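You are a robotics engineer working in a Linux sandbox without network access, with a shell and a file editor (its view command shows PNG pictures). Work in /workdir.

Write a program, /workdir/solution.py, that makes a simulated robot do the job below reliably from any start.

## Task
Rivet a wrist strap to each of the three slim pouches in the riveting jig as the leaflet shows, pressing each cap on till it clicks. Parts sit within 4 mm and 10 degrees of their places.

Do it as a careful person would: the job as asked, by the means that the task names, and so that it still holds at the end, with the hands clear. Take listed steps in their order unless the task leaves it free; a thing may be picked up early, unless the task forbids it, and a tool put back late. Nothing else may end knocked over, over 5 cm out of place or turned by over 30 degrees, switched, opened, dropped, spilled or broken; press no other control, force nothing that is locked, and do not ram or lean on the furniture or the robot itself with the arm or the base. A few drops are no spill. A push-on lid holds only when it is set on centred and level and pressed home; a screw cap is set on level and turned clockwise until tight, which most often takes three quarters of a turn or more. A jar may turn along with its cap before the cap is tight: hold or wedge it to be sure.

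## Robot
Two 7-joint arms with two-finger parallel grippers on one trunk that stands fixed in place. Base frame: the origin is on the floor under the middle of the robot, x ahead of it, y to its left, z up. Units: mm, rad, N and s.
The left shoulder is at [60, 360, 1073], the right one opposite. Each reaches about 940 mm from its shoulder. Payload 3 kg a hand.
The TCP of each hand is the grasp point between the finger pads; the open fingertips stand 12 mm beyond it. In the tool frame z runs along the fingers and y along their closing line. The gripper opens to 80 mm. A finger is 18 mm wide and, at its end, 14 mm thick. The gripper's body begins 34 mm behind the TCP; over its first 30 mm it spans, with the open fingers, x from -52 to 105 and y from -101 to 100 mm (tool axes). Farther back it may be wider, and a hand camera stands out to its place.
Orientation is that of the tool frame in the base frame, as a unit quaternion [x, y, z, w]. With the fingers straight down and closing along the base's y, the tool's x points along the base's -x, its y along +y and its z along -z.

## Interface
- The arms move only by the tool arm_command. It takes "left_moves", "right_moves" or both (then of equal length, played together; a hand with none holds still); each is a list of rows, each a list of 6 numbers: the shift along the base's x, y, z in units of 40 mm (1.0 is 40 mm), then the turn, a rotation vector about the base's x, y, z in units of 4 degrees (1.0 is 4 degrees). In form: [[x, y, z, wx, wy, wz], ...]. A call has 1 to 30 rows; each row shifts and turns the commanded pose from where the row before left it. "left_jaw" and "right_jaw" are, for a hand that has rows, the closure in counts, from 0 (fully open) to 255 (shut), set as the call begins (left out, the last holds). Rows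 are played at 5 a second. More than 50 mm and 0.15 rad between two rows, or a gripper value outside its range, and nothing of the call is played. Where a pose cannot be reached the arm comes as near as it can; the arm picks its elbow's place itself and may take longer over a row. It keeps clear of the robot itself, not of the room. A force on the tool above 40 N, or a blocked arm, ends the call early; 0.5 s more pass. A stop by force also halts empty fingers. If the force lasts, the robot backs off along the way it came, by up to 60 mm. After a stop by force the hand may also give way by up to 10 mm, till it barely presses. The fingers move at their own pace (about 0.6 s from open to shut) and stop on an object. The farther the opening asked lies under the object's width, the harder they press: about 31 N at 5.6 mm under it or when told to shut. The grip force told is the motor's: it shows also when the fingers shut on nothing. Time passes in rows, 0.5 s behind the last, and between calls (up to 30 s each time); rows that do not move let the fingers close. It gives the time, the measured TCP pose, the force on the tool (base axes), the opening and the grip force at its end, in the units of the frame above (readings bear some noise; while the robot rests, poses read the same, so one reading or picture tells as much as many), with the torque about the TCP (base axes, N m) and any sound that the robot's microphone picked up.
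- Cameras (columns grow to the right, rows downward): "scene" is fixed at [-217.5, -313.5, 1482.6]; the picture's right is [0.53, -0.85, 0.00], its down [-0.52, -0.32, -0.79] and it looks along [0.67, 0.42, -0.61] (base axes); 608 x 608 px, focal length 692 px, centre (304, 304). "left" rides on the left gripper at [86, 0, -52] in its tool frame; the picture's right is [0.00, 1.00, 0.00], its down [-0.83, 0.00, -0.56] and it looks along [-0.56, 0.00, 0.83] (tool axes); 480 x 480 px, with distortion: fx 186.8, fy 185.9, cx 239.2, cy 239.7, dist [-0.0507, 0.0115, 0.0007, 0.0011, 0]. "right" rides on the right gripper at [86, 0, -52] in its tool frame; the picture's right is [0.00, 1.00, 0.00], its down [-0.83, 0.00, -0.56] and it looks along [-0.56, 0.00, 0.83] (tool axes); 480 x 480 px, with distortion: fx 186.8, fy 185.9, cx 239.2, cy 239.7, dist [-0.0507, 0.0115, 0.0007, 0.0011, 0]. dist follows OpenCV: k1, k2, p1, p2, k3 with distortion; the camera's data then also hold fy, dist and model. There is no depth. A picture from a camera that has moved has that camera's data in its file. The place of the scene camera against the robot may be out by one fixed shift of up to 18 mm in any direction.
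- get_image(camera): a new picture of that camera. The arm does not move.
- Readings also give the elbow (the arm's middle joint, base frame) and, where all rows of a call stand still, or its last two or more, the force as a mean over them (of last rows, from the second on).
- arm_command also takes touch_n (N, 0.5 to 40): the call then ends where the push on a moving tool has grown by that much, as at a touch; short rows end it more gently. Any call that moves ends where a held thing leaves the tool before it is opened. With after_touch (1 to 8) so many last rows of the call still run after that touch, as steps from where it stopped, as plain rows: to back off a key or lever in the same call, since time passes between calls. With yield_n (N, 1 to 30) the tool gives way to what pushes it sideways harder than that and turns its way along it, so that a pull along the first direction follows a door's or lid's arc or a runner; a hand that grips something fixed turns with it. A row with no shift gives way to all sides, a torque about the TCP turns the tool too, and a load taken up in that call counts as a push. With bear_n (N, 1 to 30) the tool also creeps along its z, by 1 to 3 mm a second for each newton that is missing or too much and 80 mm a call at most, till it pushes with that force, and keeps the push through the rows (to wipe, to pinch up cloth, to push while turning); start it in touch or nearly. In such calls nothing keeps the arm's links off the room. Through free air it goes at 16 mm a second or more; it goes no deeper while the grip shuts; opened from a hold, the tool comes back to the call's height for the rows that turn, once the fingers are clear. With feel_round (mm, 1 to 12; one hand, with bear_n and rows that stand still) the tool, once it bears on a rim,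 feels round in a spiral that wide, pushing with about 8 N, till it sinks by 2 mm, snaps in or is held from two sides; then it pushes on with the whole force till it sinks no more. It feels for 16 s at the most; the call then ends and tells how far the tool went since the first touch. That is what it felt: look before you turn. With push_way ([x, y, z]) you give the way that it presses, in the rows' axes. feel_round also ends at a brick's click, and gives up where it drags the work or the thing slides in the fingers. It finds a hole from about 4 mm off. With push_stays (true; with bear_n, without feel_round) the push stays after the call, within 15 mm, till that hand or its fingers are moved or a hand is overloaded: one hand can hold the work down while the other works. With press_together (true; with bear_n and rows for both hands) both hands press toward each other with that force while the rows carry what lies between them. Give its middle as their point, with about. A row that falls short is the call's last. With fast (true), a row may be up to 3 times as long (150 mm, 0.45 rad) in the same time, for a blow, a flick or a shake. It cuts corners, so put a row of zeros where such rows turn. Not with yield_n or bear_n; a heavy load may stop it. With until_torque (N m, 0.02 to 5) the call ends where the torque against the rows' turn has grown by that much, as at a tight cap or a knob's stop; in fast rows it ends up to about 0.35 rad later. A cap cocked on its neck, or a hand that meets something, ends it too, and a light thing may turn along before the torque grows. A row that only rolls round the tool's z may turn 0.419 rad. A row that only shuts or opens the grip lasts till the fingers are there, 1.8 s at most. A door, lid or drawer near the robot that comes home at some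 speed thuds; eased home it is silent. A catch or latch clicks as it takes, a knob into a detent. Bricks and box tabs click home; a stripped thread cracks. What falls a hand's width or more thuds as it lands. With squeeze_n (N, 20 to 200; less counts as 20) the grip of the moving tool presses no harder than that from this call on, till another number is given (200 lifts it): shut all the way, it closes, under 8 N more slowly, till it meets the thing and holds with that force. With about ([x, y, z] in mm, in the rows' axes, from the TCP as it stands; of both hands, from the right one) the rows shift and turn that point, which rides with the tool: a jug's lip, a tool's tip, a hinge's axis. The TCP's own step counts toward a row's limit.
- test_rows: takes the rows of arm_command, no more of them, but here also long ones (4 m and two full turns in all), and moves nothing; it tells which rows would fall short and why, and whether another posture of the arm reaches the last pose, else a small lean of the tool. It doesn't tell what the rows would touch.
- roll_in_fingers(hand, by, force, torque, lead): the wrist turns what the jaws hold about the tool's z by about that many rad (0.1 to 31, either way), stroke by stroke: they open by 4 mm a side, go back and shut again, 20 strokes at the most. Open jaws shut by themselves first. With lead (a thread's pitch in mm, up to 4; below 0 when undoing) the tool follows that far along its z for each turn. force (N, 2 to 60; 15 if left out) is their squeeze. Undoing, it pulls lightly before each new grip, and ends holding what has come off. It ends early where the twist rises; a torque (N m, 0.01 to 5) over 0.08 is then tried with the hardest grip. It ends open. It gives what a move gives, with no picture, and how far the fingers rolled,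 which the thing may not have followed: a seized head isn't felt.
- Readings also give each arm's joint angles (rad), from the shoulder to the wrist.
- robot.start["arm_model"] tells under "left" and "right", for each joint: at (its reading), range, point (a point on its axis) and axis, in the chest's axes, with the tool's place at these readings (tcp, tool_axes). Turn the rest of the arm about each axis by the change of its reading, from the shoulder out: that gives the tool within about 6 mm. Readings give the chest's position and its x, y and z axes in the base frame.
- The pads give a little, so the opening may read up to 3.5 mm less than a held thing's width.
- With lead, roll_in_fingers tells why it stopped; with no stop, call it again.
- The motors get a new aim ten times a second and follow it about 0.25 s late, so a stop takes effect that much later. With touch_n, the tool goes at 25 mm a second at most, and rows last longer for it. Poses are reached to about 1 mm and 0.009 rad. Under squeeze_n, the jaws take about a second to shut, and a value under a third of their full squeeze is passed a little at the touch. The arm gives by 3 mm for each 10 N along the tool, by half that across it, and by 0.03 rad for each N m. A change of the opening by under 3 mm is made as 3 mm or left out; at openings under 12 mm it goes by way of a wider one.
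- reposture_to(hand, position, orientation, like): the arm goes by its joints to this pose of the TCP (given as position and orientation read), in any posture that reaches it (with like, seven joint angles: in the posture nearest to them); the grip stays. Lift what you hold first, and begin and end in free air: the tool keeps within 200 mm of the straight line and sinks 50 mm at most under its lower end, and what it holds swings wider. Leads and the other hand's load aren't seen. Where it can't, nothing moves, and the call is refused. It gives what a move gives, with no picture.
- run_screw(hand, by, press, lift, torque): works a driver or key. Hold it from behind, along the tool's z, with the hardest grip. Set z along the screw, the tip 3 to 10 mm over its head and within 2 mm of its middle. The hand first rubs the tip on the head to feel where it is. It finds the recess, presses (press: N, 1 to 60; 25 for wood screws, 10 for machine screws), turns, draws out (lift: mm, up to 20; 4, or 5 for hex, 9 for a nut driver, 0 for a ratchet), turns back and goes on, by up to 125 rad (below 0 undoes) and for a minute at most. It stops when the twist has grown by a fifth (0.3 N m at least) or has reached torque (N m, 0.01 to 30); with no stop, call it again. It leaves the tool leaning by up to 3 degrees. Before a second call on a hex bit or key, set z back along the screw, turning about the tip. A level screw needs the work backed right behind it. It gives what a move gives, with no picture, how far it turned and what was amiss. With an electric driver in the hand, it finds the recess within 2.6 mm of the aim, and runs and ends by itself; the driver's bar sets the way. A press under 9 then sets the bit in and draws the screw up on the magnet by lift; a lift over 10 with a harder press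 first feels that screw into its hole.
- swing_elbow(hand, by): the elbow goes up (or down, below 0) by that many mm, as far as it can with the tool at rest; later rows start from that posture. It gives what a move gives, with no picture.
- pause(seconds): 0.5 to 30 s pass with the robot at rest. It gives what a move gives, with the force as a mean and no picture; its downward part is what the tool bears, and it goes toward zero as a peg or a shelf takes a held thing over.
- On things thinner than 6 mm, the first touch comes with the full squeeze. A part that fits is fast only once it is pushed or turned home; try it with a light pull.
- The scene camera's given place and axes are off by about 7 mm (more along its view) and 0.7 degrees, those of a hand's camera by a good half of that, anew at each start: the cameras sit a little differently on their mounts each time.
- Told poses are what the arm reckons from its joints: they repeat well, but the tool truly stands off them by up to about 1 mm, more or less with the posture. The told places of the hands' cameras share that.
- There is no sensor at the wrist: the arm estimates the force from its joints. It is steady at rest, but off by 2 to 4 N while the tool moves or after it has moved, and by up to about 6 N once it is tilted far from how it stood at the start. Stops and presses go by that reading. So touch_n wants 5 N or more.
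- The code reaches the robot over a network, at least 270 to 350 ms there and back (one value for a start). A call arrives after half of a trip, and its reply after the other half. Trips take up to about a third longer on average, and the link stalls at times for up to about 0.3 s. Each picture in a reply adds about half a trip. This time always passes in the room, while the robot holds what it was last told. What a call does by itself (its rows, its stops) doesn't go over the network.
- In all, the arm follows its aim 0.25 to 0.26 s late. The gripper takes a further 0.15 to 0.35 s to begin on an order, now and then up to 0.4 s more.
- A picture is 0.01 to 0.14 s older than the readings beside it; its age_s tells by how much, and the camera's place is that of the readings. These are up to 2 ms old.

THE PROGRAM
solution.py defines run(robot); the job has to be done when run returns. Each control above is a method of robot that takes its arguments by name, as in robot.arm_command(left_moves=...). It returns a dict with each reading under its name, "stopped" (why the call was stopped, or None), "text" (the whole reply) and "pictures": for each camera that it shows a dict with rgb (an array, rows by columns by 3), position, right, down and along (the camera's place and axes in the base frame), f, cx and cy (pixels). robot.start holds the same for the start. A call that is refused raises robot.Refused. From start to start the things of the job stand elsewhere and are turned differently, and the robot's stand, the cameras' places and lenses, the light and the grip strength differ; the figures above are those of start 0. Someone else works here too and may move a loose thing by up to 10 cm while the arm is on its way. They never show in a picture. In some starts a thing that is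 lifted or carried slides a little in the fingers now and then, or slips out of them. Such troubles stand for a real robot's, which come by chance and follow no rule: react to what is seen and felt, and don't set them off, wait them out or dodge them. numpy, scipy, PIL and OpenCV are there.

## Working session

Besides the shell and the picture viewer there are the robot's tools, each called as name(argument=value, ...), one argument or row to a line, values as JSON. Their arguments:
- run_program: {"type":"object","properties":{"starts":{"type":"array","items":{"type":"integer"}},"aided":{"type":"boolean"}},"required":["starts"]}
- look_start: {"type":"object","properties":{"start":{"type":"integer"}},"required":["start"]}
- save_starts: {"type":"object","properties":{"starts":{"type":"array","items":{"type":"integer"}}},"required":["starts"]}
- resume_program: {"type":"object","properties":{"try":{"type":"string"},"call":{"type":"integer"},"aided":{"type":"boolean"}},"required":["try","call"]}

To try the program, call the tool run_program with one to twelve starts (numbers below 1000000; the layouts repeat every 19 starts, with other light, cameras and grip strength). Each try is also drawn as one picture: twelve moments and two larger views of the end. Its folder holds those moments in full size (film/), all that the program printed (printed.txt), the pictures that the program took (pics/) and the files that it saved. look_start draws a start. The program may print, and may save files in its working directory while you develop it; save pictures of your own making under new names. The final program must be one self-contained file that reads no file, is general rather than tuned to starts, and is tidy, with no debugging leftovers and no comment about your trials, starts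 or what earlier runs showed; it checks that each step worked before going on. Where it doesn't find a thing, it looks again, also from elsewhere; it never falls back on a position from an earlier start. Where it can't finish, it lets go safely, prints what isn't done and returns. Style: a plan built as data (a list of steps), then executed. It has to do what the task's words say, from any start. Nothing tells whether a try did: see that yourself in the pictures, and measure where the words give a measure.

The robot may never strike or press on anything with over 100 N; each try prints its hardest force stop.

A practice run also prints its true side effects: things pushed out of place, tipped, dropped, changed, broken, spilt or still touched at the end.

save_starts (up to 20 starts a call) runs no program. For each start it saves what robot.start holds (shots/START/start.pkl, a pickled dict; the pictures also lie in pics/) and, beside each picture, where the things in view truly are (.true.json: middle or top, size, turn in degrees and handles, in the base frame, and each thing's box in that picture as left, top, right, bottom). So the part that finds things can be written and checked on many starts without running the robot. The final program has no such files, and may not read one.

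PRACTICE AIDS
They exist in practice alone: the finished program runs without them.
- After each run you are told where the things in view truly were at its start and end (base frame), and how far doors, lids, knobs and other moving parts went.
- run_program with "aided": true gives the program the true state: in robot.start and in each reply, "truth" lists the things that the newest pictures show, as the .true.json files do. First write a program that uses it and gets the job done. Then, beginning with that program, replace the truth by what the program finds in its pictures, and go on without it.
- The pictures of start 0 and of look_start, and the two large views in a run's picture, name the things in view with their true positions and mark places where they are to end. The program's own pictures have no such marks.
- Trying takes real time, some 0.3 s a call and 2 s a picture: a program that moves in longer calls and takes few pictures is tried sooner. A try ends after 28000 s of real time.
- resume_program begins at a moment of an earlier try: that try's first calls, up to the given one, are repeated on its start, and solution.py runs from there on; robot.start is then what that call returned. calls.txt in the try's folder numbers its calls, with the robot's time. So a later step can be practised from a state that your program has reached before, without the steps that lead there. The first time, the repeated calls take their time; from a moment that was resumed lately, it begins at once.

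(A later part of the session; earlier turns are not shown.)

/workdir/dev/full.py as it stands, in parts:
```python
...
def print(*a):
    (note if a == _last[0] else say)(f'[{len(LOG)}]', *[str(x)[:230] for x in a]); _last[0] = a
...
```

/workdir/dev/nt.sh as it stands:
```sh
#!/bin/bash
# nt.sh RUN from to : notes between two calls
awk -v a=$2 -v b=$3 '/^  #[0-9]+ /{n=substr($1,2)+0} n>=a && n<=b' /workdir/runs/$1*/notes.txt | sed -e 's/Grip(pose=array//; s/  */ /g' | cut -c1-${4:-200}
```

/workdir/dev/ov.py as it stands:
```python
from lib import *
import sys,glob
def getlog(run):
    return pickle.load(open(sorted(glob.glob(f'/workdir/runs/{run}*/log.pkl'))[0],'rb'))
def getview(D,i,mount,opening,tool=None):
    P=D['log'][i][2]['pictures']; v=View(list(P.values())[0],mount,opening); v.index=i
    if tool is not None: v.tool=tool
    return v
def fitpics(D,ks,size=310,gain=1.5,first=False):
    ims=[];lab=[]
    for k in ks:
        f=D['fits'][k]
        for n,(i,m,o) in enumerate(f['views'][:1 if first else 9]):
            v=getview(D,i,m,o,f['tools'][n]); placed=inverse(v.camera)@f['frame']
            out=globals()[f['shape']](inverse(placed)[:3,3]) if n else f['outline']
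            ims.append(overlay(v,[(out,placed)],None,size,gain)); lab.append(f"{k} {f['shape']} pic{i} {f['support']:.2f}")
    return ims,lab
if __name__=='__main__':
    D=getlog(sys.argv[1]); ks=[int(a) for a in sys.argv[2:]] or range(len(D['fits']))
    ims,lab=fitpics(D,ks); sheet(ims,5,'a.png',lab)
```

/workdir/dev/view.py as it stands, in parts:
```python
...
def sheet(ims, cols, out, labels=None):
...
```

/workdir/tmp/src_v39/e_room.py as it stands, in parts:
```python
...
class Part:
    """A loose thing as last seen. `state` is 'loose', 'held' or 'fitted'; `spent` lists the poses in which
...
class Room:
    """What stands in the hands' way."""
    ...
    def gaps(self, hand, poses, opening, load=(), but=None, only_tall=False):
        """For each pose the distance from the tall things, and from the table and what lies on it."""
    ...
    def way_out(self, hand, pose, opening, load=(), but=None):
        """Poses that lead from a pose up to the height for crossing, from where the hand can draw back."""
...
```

run_program(
  starts=[144,137,140,143,3,12],
  aided=true,
)

```text
start 144: the program ran to its end; ended at 505 s after 260 calls; force stops 0; side effects: none; picture: runs/042_start144/film.png
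truly, at the start (base frame, mm): rivet post middle [453.0, -121.0, 756.0], turned 152.0 degrees; slim pouch middle [481.0, 342.0, 751.0], turned -167.0 degrees; short strap tab middle [362.0, -158.0, 763.0], turned -174.0 degrees; rivet post middle [530.0, -150.0, 744.0], turned 115.0 degrees; slim pouch middle [641.0, 444.0, 751.0], turned -174.0 degrees; short strap tab middle [367.0, -208.0, 763.0], turned -174.0 degrees; rivet post middle [582.0, -78.0, 747.0], turned -61.0 degrees; slim pouch middle [577.0, 576.0, 751.0], turned 52.0 degrees; short strap tab middle [372.0, -257.0, 763.0], turned -174.0 degrees; rivet cap middle [480.0, -146.0, 763.0], turned -84.0 degrees; rivet cap middle [485.0, -196.0, 763.0], turned -84.0 degrees; rivet cap middle [490.0, -246.0, 763.0], turned -84.0 degrees; strap leaflet middle [684.0, 115.0, 888.0], turned -90.0 degrees; riveting jig middle [515.0, 115.0, 754.0], turned -90.0 degrees; rivet board middle [423.0, -202.0, 751.0], turned -84.0 degrees; short wrist strap middle [285.0, -266.0, 744.0]
truly, at the end (base frame, mm): slim pouch middle [533.0, 220.0, 761.0], turned -180.0 degrees; short strap tab middle [362.0, -158.0, 763.0], turned -174.0 degrees; rivet post middle [470.0, 20.0, 764.0], turned 104.0 degrees; slim pouch middle [533.0, 30.0, 761.0], turned 180.0 degrees; short strap tab middle [367.0, -208.0, 763.0], turned -174.0 degrees; rivet post middle [470.0, 115.0, 764.0], turned -97.0 degrees; slim pouch middle [533.0, 125.0, 761.0], turned 180.0 degrees; short strap tab middle [372.0, -257.0, 763.0], turned -174.0 degrees; rivet cap middle [480.0, -146.0, 763.0], turned -84.0 degrees; rivet cap middle [485.0, -196.0, 763.0], turned -84.0 degrees; rivet cap middle [490.0, -246.0, 763.0], turned -84.0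 degrees; riveting jig middle [515.0, 115.0, 754.0], turned -90.0 degrees; strap leaflet middle [684.0, 115.0, 888.0], turned -90.0 degrees; rivet board middle [423.0, -202.0, 751.0], turned -84.0 degrees; short wrist strap middle [275.0, -167.0, 744.0]; short wrist strap middle [280.0, -216.0, 744.0]
[139] set a post into the right anvil: the post slipped out of the fingers
belief off by 20
[168] lay a pouch over the left post: the pouch has slid in the fingers
belief off by -16
[207] lay a pouch over the middle post: the pouch has slid in the fingers
[261] All three straps are riveted.
calls 261 pictures 70 sim None real 333

start 137: the program ran to its end; ended at 439 s after 231 calls; force stops 0; side effects: none; picture: runs/042_start137/film.png
truly, at the start (base frame, mm): rivet post middle [381.0, -365.0, 747.0], turned 15.0 degrees; slim pouch middle [427.0, 288.0, 751.0], turned 172.0 degrees; short strap tab middle [375.0, -200.0, 763.0], turned -175.0 degrees; rivet post middle [443.0, -122.0, 747.0], turned -104.0 degrees; slim pouch middle [589.0, 402.0, 751.0], turned 171.0 degrees; short strap tab middle [379.0, -250.0, 763.0], turned -175.0 degrees; rivet post middle [543.0, -179.0, 744.0], turned 109.0 degrees; slim pouch middle [354.0, 504.0, 751.0], turned 176.0 degrees; short strap tab middle [384.0, -300.0, 763.0], turned -175.0 degrees; rivet cap middle [493.0, -189.0, 763.0], turned -85.0 degrees; rivet cap middle [497.0, -239.0, 763.0], turned -85.0 degrees; rivet cap middle [502.0, -289.0, 763.0], turned -85.0 degrees; strap leaflet middle [635.0, 65.0, 888.0], turned -90.0 degrees; riveting jig middle [465.0, 65.0, 754.0], turned -90.0 degrees; rivet board middle [435.0, -245.0, 751.0], turned -85.0 degrees; short wrist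 strap middle [295.0, -308.0, 751.0]
truly, at the end (base frame, mm): rivet post middle [420.0, 65.0, 764.0], turned 19.0 degrees; slim pouch middle [482.0, 170.0, 761.0], turned -180.0 degrees; short strap tab middle [375.0, -200.0, 763.0], turned -175.0 degrees; slim pouch middle [483.0, 75.0, 761.0], turned 180.0 degrees; short strap tab middle [379.0, -250.0, 763.0], turned -175.0 degrees; rivet post middle [420.0, -30.0, 764.0], turned 48.0 degrees; slim pouch middle [482.0, -20.0, 761.0], turned 180.0 degrees; short strap tab middle [384.0, -300.0, 763.0], turned -175.0 degrees; rivet cap middle [493.0, -189.0, 763.0], turned -85.0 degrees; rivet cap middle [497.0, -239.0, 763.0], turned -85.0 degrees; rivet cap middle [502.0, -289.0, 763.0], turned -85.0 degrees; riveting jig middle [465.0, 65.0, 754.0], turned -90.0 degrees; strap leaflet middle [635.0, 65.0, 888.0], turned -90.0 degrees; rivet board middle [435.0, -245.0, 751.0], turned -85.0 degrees; short wrist strap middle [286.0, -208.0, 751.0]; short wrist strap middle [290.0, -258.0, 751.0]
belief off by 20
[156] lay a pouch over the left post: the pouch has slid in the fingers
belief off by -16
[191] lay a pouch over the middle post: the pouch has slid in the fingers
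[232] All three straps are riveted.
calls 232 pictures 60 sim None real 301

start 140: the program ran to its end; ended at 331 s after 180 calls; force stops 0; side effects: none; picture: runs/042_start140/film.png
truly, at the start (base frame, mm): rivet post middle [592.0, -141.0, 747.0], turned 173.0 degrees; slim pouch middle [504.0, 277.0, 751.0], turned -175.0 degrees; short strap tab middle [491.0, -219.0, 763.0], turned 178.0 degrees; rivet post middle [533.0, -121.0, 747.0], turned 120.0 degrees; slim pouch middle [427.0, 499.0, 751.0], turned 111.0 degrees; short strap tab middle [489.0, -269.0, 763.0], turned 178.0 degrees; rivet post middle [572.0, -245.0, 756.0], turned -145.0 degrees; slim pouch middle [640.0, 518.0, 751.0], turned 151.0 degrees; short strap tab middle [487.0, -319.0, 763.0], turned 178.0 degrees; rivet cap middle [609.0, -223.0, 763.0], turned -92.0 degrees; rivet cap middle [607.0, -273.0, 763.0], turned -92.0 degrees; rivet cap middle [606.0, -323.0, 763.0], turned -92.0 degrees; strap leaflet middle [685.0, 65.0, 888.0], turned -90.0 degrees; riveting jig middle [515.0, 65.0, 754.0], turned -90.0 degrees; rivet board middle [545.0, -271.0, 751.0], turned -92.0 degrees; short wrist strap middle [398.0, -316.0, 751.0]
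truly, at the end (base frame, mm): slim pouch middle [533.0, 170.0, 761.0], turned 180.0 degrees; short strap tab middle [491.0, -219.0, 763.0], turned 178.0 degrees; slim pouch middle [533.0, 75.0, 761.0], turned 180.0 degrees; short strap tab middle [489.0, -269.0, 763.0], turned 178.0 degrees; slim pouch middle [567.0, 580.0, 751.0], turned 151.0 degrees; short strap tab middle [487.0, -319.0, 763.0], turned 178.0 degrees; rivet cap middle [609.0, -223.0, 763.0], turned -92.0 degrees; rivet cap middle [607.0, -273.0, 763.0], turned -92.0 degrees; rivet cap middle [606.0, -323.0, 763.0], turned -92.0 degrees; short wrist strap middle [398.0, -316.0, 751.0]; short wrist strap middle [400.0, -266.0, 751.0]; strap leaflet middle [685.0, 65.0, 888.0], turned -90.0 degrees; riveting jig middle [515.0, 65.0, 754.0], turned -90.0 degrees; short wrist strap middle [401.0, -216.0, 751.0]; rivet board middle [545.0, -271.0, 751.0], turned -92.0 degrees
belief off by 20
[111] lay a pouch over the left post: the pouch has slid in the fingers
belief off by -16
[144] lay a pouch over the middle post: the pouch has slid in the fingers
[181] lay a pouch over the right post: a pouch was no longer where it had been
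[181] lay a pouch over the right post: no clear way for the left arm
[181] Not done: lay a pouch over the right post
calls 181 pictures 52 sim None real 235

start 143: the program ran to its end; ended at 437 s after 216 calls; force stops 0; side effects: none; picture: runs/042_start143/film.png
truly, at the start (base frame, mm): rivet post middle [417.0, -228.0, 747.0], turned 27.0 degrees; slim pouch middle [489.0, 389.0, 751.0], turned -4.0 degrees; short strap tab middle [571.0, -119.0, 763.0], turned 168.0 degrees; rivet post middle [550.0, -16.0, 747.0], turned 148.0 degrees; slim pouch middle [477.0, 511.0, 751.0], turned -167.0 degrees; short strap tab middle [560.0, -168.0, 763.0], turned 168.0 degrees; rivet post middle [712.0, -163.0, 756.0], turned -92.0 degrees; slim pouch middle [679.0, 549.0, 751.0], turned 69.0 degrees; short strap tab middle [549.0, -217.0, 763.0], turned 168.0 degrees; rivet cap middle [686.0, -144.0, 763.0], turned -102.0 degrees; rivet cap middle [676.0, -193.0, 763.0], turned -102.0 degrees; rivet cap middle [665.0, -242.0, 763.0], turned -102.0 degrees; short wrist strap middle [462.0, -198.0, 751.0]; strap leaflet middle [734.0, 165.0, 888.0], turned -90.0 degrees; rivet board middle [615.0, -180.0, 751.0], turned -102.0 degrees; short wrist strap middle [473.0, -149.0, 751.0]
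truly, at the end (base frame, mm): rivet post middle [520.0, 70.0, 764.0], turned 16.0 degrees; slim pouch middle [583.0, 270.0, 761.0], turned 180.0 degrees; short strap tab middle [571.0, -119.0, 763.0], turned 168.0 degrees; slim pouch middle [583.0, 175.0, 761.0], turned 180.0 degrees; short strap tab middle [560.0, -168.0, 763.0], turned 168.0 degrees; rivet post middle [520.0, 165.0, 764.0], turned -72.0 degrees; slim pouch middle [583.0, 80.0, 761.0], turned -180.0 degrees; short strap tab middle [549.0, -217.0, 763.0], turned 168.0 degrees; rivet cap middle [686.0, -144.0, 763.0], turned -102.0 degrees; rivet cap middle [676.0, -193.0, 763.0], turned -102.0 degrees; rivet cap middle [665.0, -242.0, 763.0], turned -102.0 degrees; riveting jig middle [565.0, 165.0, 754.0], turned -90.0 degrees; strap leaflet middle [734.0, 165.0, 888.0], turned -90.0 degrees; short wrist strap middle [483.0, -100.0, 751.0]; short wrist strap middle [473.0, -149.0, 751.0]; rivet board middle [615.0, -180.0, 751.0], turned -102.0 degrees
belief off by 20
[104] lay a pouch over the left post: the pouch does not sit in the fingers as it should
belief off by -16
[139] lay a pouch over the middle post: the pouch has slid in the fingers
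[217] All three straps are riveted.
calls 217 pictures 50 sim None real 316

start 3: the program ran to its end; ended at 417 s after 222 calls; force stops 0; side effects: none; picture: runs/042_start3/film.png
truly, at the start (base frame, mm): rivet post middle [623.0, -243.0, 747.0], turned 28.0 degrees; slim pouch middle [389.0, 336.0, 751.0], turned 169.0 degrees; short strap tab middle [434.0, -140.0, 763.0], turned -180.0 degrees; rivet post middle [277.0, -197.0, 747.0], turned -164.0 degrees; slim pouch middle [536.0, 443.0, 751.0], turned 165.0 degrees; short strap tab middle [434.0, -190.0, 763.0], turned -180.0 degrees; rivet post middle [482.0, -65.0, 747.0], turned -164.0 degrees; slim pouch middle [449.0, 597.0, 751.0], turned -164.0 degrees; short strap tab middle [434.0, -240.0, 763.0], turned -180.0 degrees; rivet cap middle [552.0, -140.0, 763.0], turned -90.0 degrees; rivet cap middle [552.0, -190.0, 763.0], turned -90.0 degrees; rivet cap middle [552.0, -240.0, 763.0], turned -90.0 degrees; strap leaflet middle [634.0, 115.0, 888.0], turned -90.0 degrees; riveting jig middle [465.0, 115.0, 754.0], turned -90.0 degrees; rivet board middle [490.0, -190.0, 751.0], turned -90.0 degrees; short wrist strap middle [344.0, -140.0, 751.0]
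truly, at the end (base frame, mm): rivet post middle [420.0, 20.0, 764.0], turned 23.0 degrees; slim pouch middle [483.0, 220.0, 761.0], turned 180.0 degrees; short strap tab middle [434.0, -140.0, 763.0], turned -180.0 degrees; rivet post middle [420.0, 115.0, 764.0], turned -165.0 degrees; slim pouch middle [483.0, 30.0, 761.0], turned 180.0 degrees; short strap tab middle [434.0, -190.0, 763.0], turned -180.0 degrees; slim pouch middle [483.0, 125.0, 761.0], turned 180.0 degrees; short strap tab middle [434.0, -240.0, 763.0], turned -180.0 degrees; rivet cap middle [552.0, -140.0, 763.0], turned -90.0 degrees; rivet cap middle [552.0, -190.0, 763.0], turned -90.0 degrees; rivet cap middle [552.0, -240.0, 763.0], turned -90.0 degrees; riveting jig middle [465.0, 115.0, 754.0], turned -90.0 degrees; strap leaflet middle [634.0, 115.0, 888.0], turned -90.0 degrees; short wrist strap middle [344.0, -140.0, 751.0]; rivet board middle [490.0, -190.0, 751.0], turned -90.0 degrees; short wrist strap middle [344.0, -190.0, 751.0]
belief off by 20
[106] lay a pouch over the left post: the pouch has slid in the fingers
[138] lay a pouch over the middle post: a pouch was no longer where it had been
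belief off by -16
[157] lay a pouch over the middle post: the pouch has slid in the fingers
[223] All three straps are riveted.
calls 223 pictures 64 sim None real 288

start 12: the program ran to its end; ended at 379 s after 196 calls; force stops 0; side effects: none; picture: runs/042_start12/film.png
truly, at the start (base frame, mm): rivet post middle [557.0, -193.0, 747.0], turned 4.0 degrees; slim pouch middle [528.0, 446.0, 751.0], turned -176.0 degrees; short strap tab middle [404.0, -29.0, 763.0], turned -163.0 degrees; rivet post middle [410.0, -229.0, 747.0], turned 139.0 degrees; slim pouch middle [533.0, 548.0, 751.0], turned -164.0 degrees; short strap tab middle [419.0, -77.0, 763.0], turned -163.0 degrees; rivet post middle [460.0, 6.0, 756.0], turned 159.0 degrees; slim pouch middle [593.0, 691.0, 751.0], turned -139.0 degrees; short strap tab middle [434.0, -124.0, 763.0], turned -163.0 degrees; rivet cap middle [518.0, 6.0, 763.0], turned -73.0 degrees; rivet cap middle [532.0, -42.0, 763.0], turned -73.0 degrees; rivet cap middle [547.0, -90.0, 763.0], turned -73.0 degrees; strap leaflet middle [685.0, 215.0, 888.0], turned -90.0 degrees; riveting jig middle [515.0, 215.0, 754.0], turned -90.0 degrees; short wrist strap middle [348.0, -151.0, 751.0]; rivet board middle [473.0, -60.0, 751.0], turned -73.0 degrees
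truly, at the end (base frame, mm): rivet post middle [470.0, 215.0, 764.0], turned 13.0 degrees; slim pouch middle [533.0, 320.0, 761.0], turned 180.0 degrees; short strap tab middle [404.0, -29.0, 763.0], turned -163.0 degrees; rivet post middle [470.0, 120.0, 764.0], turned 140.0 degrees; slim pouch middle [533.0, 225.0, 761.0], turned 180.0 degrees; short strap tab middle [419.0, -77.0, 763.0], turned -163.0 degrees; slim pouch middle [533.0, 130.0, 761.0], turned -180.0 degrees; short strap tab middle [434.0, -124.0, 763.0], turned -163.0 degrees; rivet cap middle [518.0, 6.0, 763.0], turned -73.0 degrees; rivet cap middle [532.0, -42.0, 763.0], turned -73.0 degrees; rivet cap middle [547.0, -90.0, 763.0], turned -73.0 degrees; riveting jig middle [515.0, 215.0, 754.0], turned -90.0 degrees; strap leaflet middle [685.0, 215.0, 888.0], turned -90.0 degrees; rivet board middle [473.0, -60.0, 751.0], turned -73.0 degrees; short wrist strap middle [319.0, -55.0, 750.0]; short wrist strap middle [333.0, -103.0, 751.0]
[100] lay a pouch over the left post: a pouch was no longer where it had been
belief off by 20
[122] lay a pouch over the left post: the pouch has slid in the fingers
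belief off by -16
[155] lay a pouch over the middle post: the pouch has slid in the fingers
[197] All three straps are riveted.
calls 197 pictures 61 sim None real 261
```

```bash
cd /workdir && dev/nt.sh 042_start140 168 182 200 | grep -v "fit[0-9]* either pics \[[0-9]*, " | head -60; grep -h "<lambda> pics" runs/042*/notes.txt | awk '{print $NF}' | tr '\n' ' '
```

```text
 #168 t=311.6 l [525.0, 75.7, 774.8] F [2.1, 4.2, 0.5] w 45.6 {'touch_n': 5} stopped in row 9 (left hand): the force on the tool changed by as much as was asked; the commanded pose now lies on the row
height pouch 8.8 off [-0.52 0.05] left
 #169 t=312.8 l [524.9, 76.2, 781.5] F [1.5, 2.9, 0.8] w 45.6 
 #170 t=313.9 l [525.1, 74.7, 781.0] F [-0.3, 2.8, 1.2] w 45.6 
 #171 t=318.1 l [525.5, 74.7, 765.9] F [0.7, 1.8, -1.6] w 45.6 {'touch_n': 5} stopped in row 16 (left hand): the force on the tool changed by as much as was asked; the commanded pose now lies on the r
height pouch -0.1 off [-0.01 -0.71] left
 #172 t=319.9 l [525.5, 74.7, 766.0] F [1.4, 1.8, -1.4] w 70.5 {'left_jaw': 32} 
 #173 t=321.7 l [525.6, 74.7, 796.1] F [0.1, 0.7, -1.4] w 70.5 
 fit149 either pics [174] at [470.7 65.31 750.4 ] yaw -0.1 lean 0.0 moved [ 0.04 -0.97 -0. ] support 0.53
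== lay a pouch over the right post (call 175)
grip pouch [575.93 533.54 747.07] left ([631.08, 519.2 , 755.45, -29.11, 0. ]), opening=68, width=46.5, grade=1)
 #175 t=325.4 l [631.6, 519.3, 791.4] F [1.5, 0.1, 0.1] w 67.5 {'left_jaw': 38} 
 fit150 either pics [176] at [576.08 534.49 747.02] yaw -29.1 lean 22.3 moved [ 0.15 0.95 -0.05] support 0.07
 #177 t=327.5 l [651.5, 512.1, 826.1] F [1.2, 1.7, -1.5] w 30.6 {'left_jaw': 159} 
 #179 t=330.0 l [589.7, 466.3, 826.0] F [-0.2, -0.2, -1.9] w 30.6 {'left_jaw': 159} 
examined pouch [635.59 511.91 728.27] -> [592.86 533.88 762.06] -31 6 0.5697329407195096
[181] lay a pouch over the right post: a pouch was no longer where it had been
== lay a pouch over the right post (call 181)
grip pouch [592.86 533.88 762.06] left ([644.59, 513.75, 779.66, -31.35, 0. ]), opening=68, width=46.5, grade=1)
[181] lay a pouch over the right post: no clear way for the left arm
== lay a pouch over the right post (call 181)
grip pouch [592.86 533.88 762.06] left ([644.59, 513.75, 779.66, -31.35, 0. ]), opening=68, width=46.5, grade=1)
[181] lay a pouch over the right post: no clear way for the left arm
== lay a pouch over the right post (call 181)
grip pouch [592.86 533.88 762.06] left ([644.59, 513.75, 779.66, -31.35, 0. ]), opening=68, width=46.5, grade=1)
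[181] lay a pouch over the right post: no clear way for the left arm
== lay a pouch over the right post (call 181)
grip pouch [592.86 533.88 762.06] left ([644.59, 513.75, 779.66, -31.35, 0. ]), opening=68, width=46.5, grade=1)
[181] lay a pouch over the right post: no clear way for the left arm
== lay a pouch over the right post (call 181)
grip pouch [592.86 533.88 762.06] left ([644.59, 513.75, 779.66, -31.35, 0. ]), opening=68, width=46.5, grade=1)
[181] lay a pouch over the right post: no clear way for the left arm
[181] Not done: lay a pouch over the right post
calls 181 pictures 52 sim None real 235
0.75 0.94 0.69 0.36 0.84 0.85 0.24 0.88 0.77 0.89 0.81 0.84 0.64 0.52 0.36 0.54 0.93 0.23 0.86 0.81 0.63 0.75 0.78 0.75 0.89 0.27 0.88 0.85 0.25 0.88 0.83 1.00 0.94 0.94 0.45 0.49 0.85 0.88 0.23 0.91 0.85 0.77 0.75 0.62 0.83 0.62 0.38 0.88 0.91 0.28 0.88 0.95 0.92 0.83 0.55 0.88 0.82 0.26 0.90 0.93 0.28 0.94 0.91 0.90 0.88 
```

```bash
cd /workdir/dev && grep -n "examined pouch" ../runs/042_start140/notes.txt; python - <<'E'
from ov import *
D=getlog('042_start140')
import re
idx=[i for i,e in enumerate(D['log']) if e[0]=='get_image']
print(idx)
ims=[];lab=[]
for i in idx[4:10]+[176,178,180]:
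    e=D['log'][i][2]
    ims.append(np.array(list(e['pictures'].values())[0]['rgb'])); lab.append(str(i))
    print(i,[(t['centre'],t['yaw']) for t in e['truth'] if 'pouch' in t['name']])
sheet(ims,5,'a.png',lab)
E
```

```text
24:examined pouch [426.32 496.25 740.4 ] -> [393.68 553.07 740.3 ] -69 0 0.7272727272727273
61:examined pouch [633.86 515.85 740.4 ] -> [575.93 533.54 747.07] -29 22 0.5926154013103911
72:examined pouch [500.9  278.61 740.4 ] -> [442.85 260.18 740.11] 5 1 0.8755317042891637
239:examined pouch [514.17 276.19 740.4 ] -> [431.4  264.16 740.08] 2 2 0.8367270489554325
288:examined pouch [517.52 276.06 740.4 ] -> [470.76 264.27 740.23] 0 1 0.955419615766923
356:examined pouch [635.59 511.91 728.27] -> [592.86 533.88 762.06] -31 6 0.5697329407195096
[4, 6, 8, 11, 13, 15, 17, 19, 21, 23, 25, 27, 30, 32, 34, 36, 38, 40, 42, 44, 46, 51, 57, 59, 64, 73, 75, 84, 86, 88, 90, 95, 102, 105, 110, 118, 120, 122, 127, 130, 136, 138, 143, 150, 152, 154, 159, 162, 174, 176, 178, 180]
13 [([504.0, 277.0, 751.0], -175.0), ([427.0, 499.0, 751.0], 111.0), ([640.0, 518.0, 751.0], 151.0)]
15 [([504.0, 277.0, 751.0], -175.0), ([427.0, 499.0, 751.0], 111.0), ([640.0, 518.0, 751.0], 151.0)]
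17 [([504.0, 277.0, 751.0], -175.0), ([427.0, 499.0, 751.0], 111.0), ([640.0, 518.0, 751.0], 151.0)]
19 [([504.0, 277.0, 751.0], -175.0), ([427.0, 499.0, 751.0], 111.0), ([640.0, 518.0, 751.0], 151.0)]
21 [([504.0, 277.0, 751.0], -175.0), ([427.0, 499.0, 751.0], 111.0), ([640.0, 518.0, 751.0], 151.0)]
23 [([504.0, 277.0, 751.0], -175.0), ([427.0, 499.0, 751.0], 111.0), ([567.0, 580.0, 751.0], 151.0)]
176 [([533.0, 170.0, 761.0], 180.0), ([533.0, 75.0, 761.0], 180.0), ([567.0, 580.0, 751.0], 151.0)]
178 [([533.0, 170.0, 761.0], 180.0), ([533.0, 75.0, 761.0], 180.0), ([567.0, 580.0, 751.0], 151.0)]
180 [([533.0, 170.0, 761.0], 180.0), ([533.0, 75.0, 761.0], 180.0), ([567.0, 580.0, 751.0], 151.0)]
```

View /workdir/tmp/a.png

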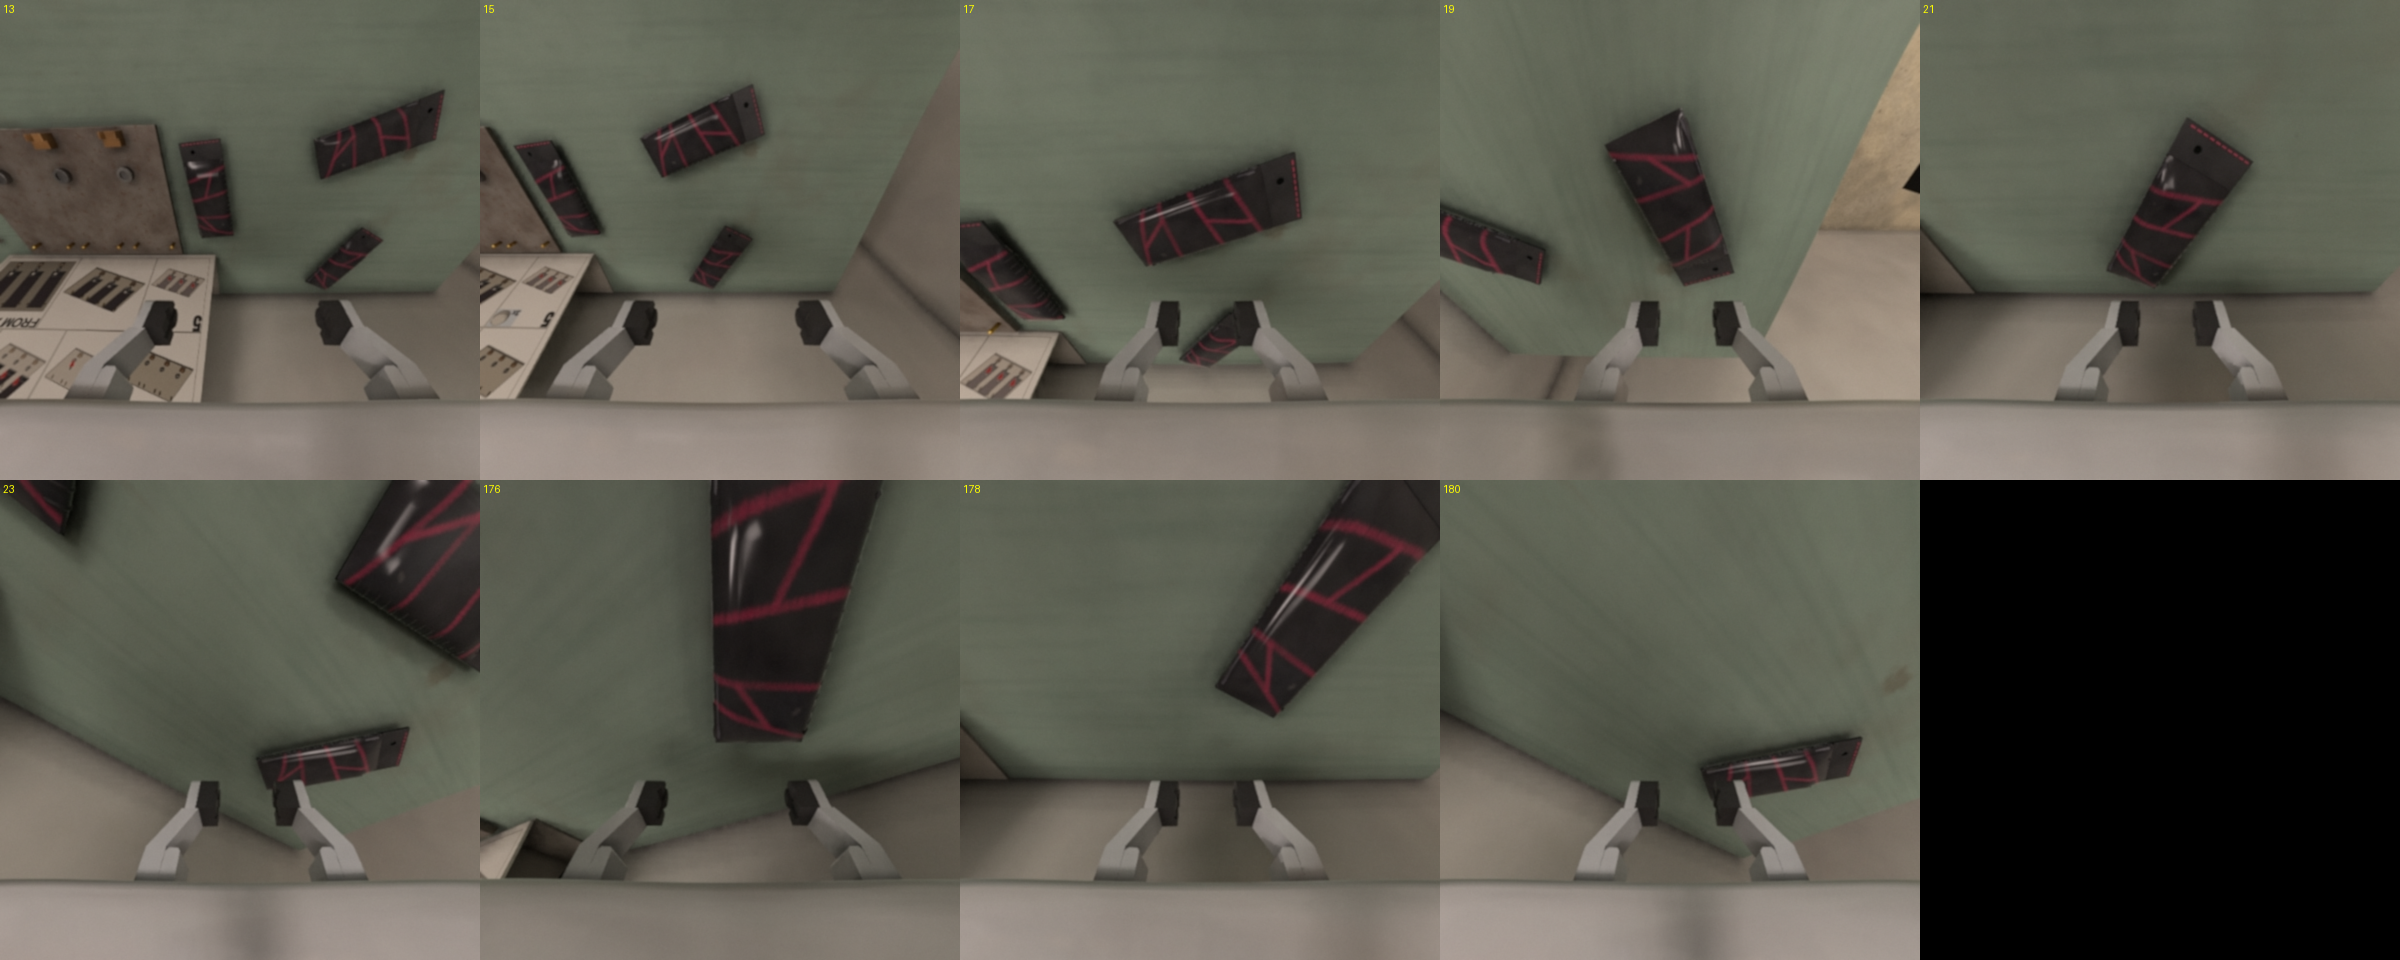

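```bash
cd /workdir/dev && grep -n "LOW_THINGS_TOP =\|LOW_THINGS_TOP," ../src/*.py | head -3; sed -n 1,40p ../src/c_shapes.py; sed -n 200,250p ../src/g_grips.py; cat > t119.py <<'E'
from ov import *
D=getlog('042_start140')
S=D['rooms'][-1]
room=Room(S['jig']); room.board=S['board']
for k,f,s in S['parts']:
    p=Part(k,f); p.state=s; room.parts.append(p)
class H: pass
h=H(); h.pose=S['hands'][0][0]; h.side=1; h.name='left'; h.shoulder=np.array([60,360,1073.])
part=[p for p in room.parts if p.kind=='pouch' and p.state=='loose'][0]
pose=np.array([644.59,513.75,779.66,-31.35,0])
print('here',h.pose,'table',room.table)
w=room.way_out(h,pose,68,(),part); print(w)
print(room.way_out(h,h.pose,68),room.way_out(h,w[-1],68))
print(room.gaps(h,[h.pose,w[-1]],68))
E
python t119.py
```

```text
../src/c_shapes.py:9:LOW_THINGS_TOP = 34.0


# ---------------------------------------------------------------- the things
# Each has its own frame, with z up from its underside. The pouch and the tab
# have their origin at the hole; x points away from the robot when they lie in
# the jig.

TABLE_ABOUT = 740.0
LOW_THINGS_TOP = 34.0
TABLE_TOP = ((-220.0, 235.0), (-480.0, 720.0))
BOARD = (95.0, 85.0, 9.0)
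BOARD_ROWS, TAB_X, TAB_Z, CAP_X, CAP_Z = (50.0, 0.0, -50.0), -33.5, 21.0, 62.3, 19.0
PLATE = (105.0, 150.0, 10.0)
ANVIL_X, ANVIL_YS, ANVIL_TOP, CUP_FLOOR = -45.8, (-95.0, 0.0, 95.0), 19.6, 16.8
POST_HEAD, POST_LENGTH = 3.0, 15.0
FLAP_LOW, FLAP_TOP = 9.5, 12.5
POUCH_LOW, POUCH_HIGH = (-12.6, -16.8, 0.0), (138.2, 38.7, 22.0)
POUCH_MIDDLE = (62.8, 10.95)
TAB_THICK, TAB_RING, TAB_STUD = 3.5, -24.7, -44.2
CAP_RESTING, CAP_TOP = 28.0, 7.3
CAP_PROFILE = ((6.4, 0.0), (6.4, 4.8), (5.7, 6.0), (4.2, 6.8), (2.2, 7.2), (0.5, CAP_TOP))
HEAD_PROFILE = ((4.8, 0.0), (5.6, 0.8), (6.0, 1.8), (6.0, POST_HEAD))
PROFILES = {'post': (*HEAD_PROFILE, (2.0, POST_LENGTH)), 'cap': CAP_PROFILE}


def skirted(outline, eye, drop):
    """The outline of a slab: where a side faces the eye, its lower edge bounds the slab."""
    outline = outline.copy()
    outline[facing(outline, eye) > 0, 2] -= drop
    return outline


def jig_shape(eye):
    x, y, z = PLATE
    edges = polyline([(x, y), (-x, y), (-x, -y), (x, -y)], z, ANY, 6)
    parts = [edges[facing(edges, eye) < 0.3]]
    for y in ANVIL_YS:
        parts += [circle((ANVIL_X, y, ANVIL_TOP - 0.5), 10.1, BRIGHTER, 16),
                  circle((ANVIL_X, y, ANVIL_TOP), 6.35, DARKER, 24),
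                  line((-82.85, y - 10, 23.3), (-82.85, y + 10, 23.3), ANY, 2.5)]
    part, held, grip, load = hand.part, hand.held, hand.grip, hand.load[:2]
    tilt = level_tilt(part, held) if grip.grade < 2 else grip.pose[4]
    lowest = (finger_solid if part.kind == 'cap' else hand_solid)(grip.opening) + load
    height = room.table - bottom(placed(tool_frame((0, 0, 0, 0, tilt)), lowest))
    resting = tool_frame((0, 0, 0, 0, tilt)) @ held
    twist, righted = yaw_of(resting), grip.grade < 2 and (part.kind != 'cap' or lean_of(resting) < 45)
    swings = (0, 35, -35) if part.kind == 'post' and not righted else (0,)
    yaws = sorted(span(-180, 165, 15), key=lambda yaw: yaw ** 2 + wrap(yaw + twist) ** 2)
    spots = sorted(apply(room.jig, grid(span(-170, 50, 20), span(-430, 610, 20), [0])), key=lambda spot: apart(spot, hand.pose))
    for choosy, spot, yaw in itertools.product((True, False), spots, yaws):
        pose = wound(hand, np.r_[spot[:2], height, yaw, tilt])
        if any(np.abs(pose - tried).max() < 40 for _, tried in part.spent):
            continue
        rest = tool_frame(pose) @ held
        if righted:
            rest = level(*rest[:2, 3], room.table, yaw_of(rest))
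        if reach_margin(hand, pose) > 40 and is_free(room, part, rest) and room.allows(hand, raised(pose, 8), grip.opening, load, part, low=8) \
                and room.allows(hand, withdrawn(pose, 25), grip.opening, (), part, tall=10):
            rolled = [frame(rest[:3, 3], turn(0, 0, swing) @ rest[:3, :3]) for swing in swings]
            if not choosy or all(has_grip(room, part, place, hands, able, 4 if righted else 14) for place in rolled):
                return pose, rest
    raise Trouble(f'no free spot for the {part.kind}')
here [590.17 466.4  826.26  45.     0.  ] table 740.3957349364853
[array([644.59, 513.75, 779.66, -31.35,   0.  ]), array([644.59, 513.75, 792.4 , -31.35,   0.  ])]
[array([590.17, 466.4 , 826.26,  45.  ,   0.  ])] None
(array([71.33, 34.25]), array([10.  ,  5.25]))
```

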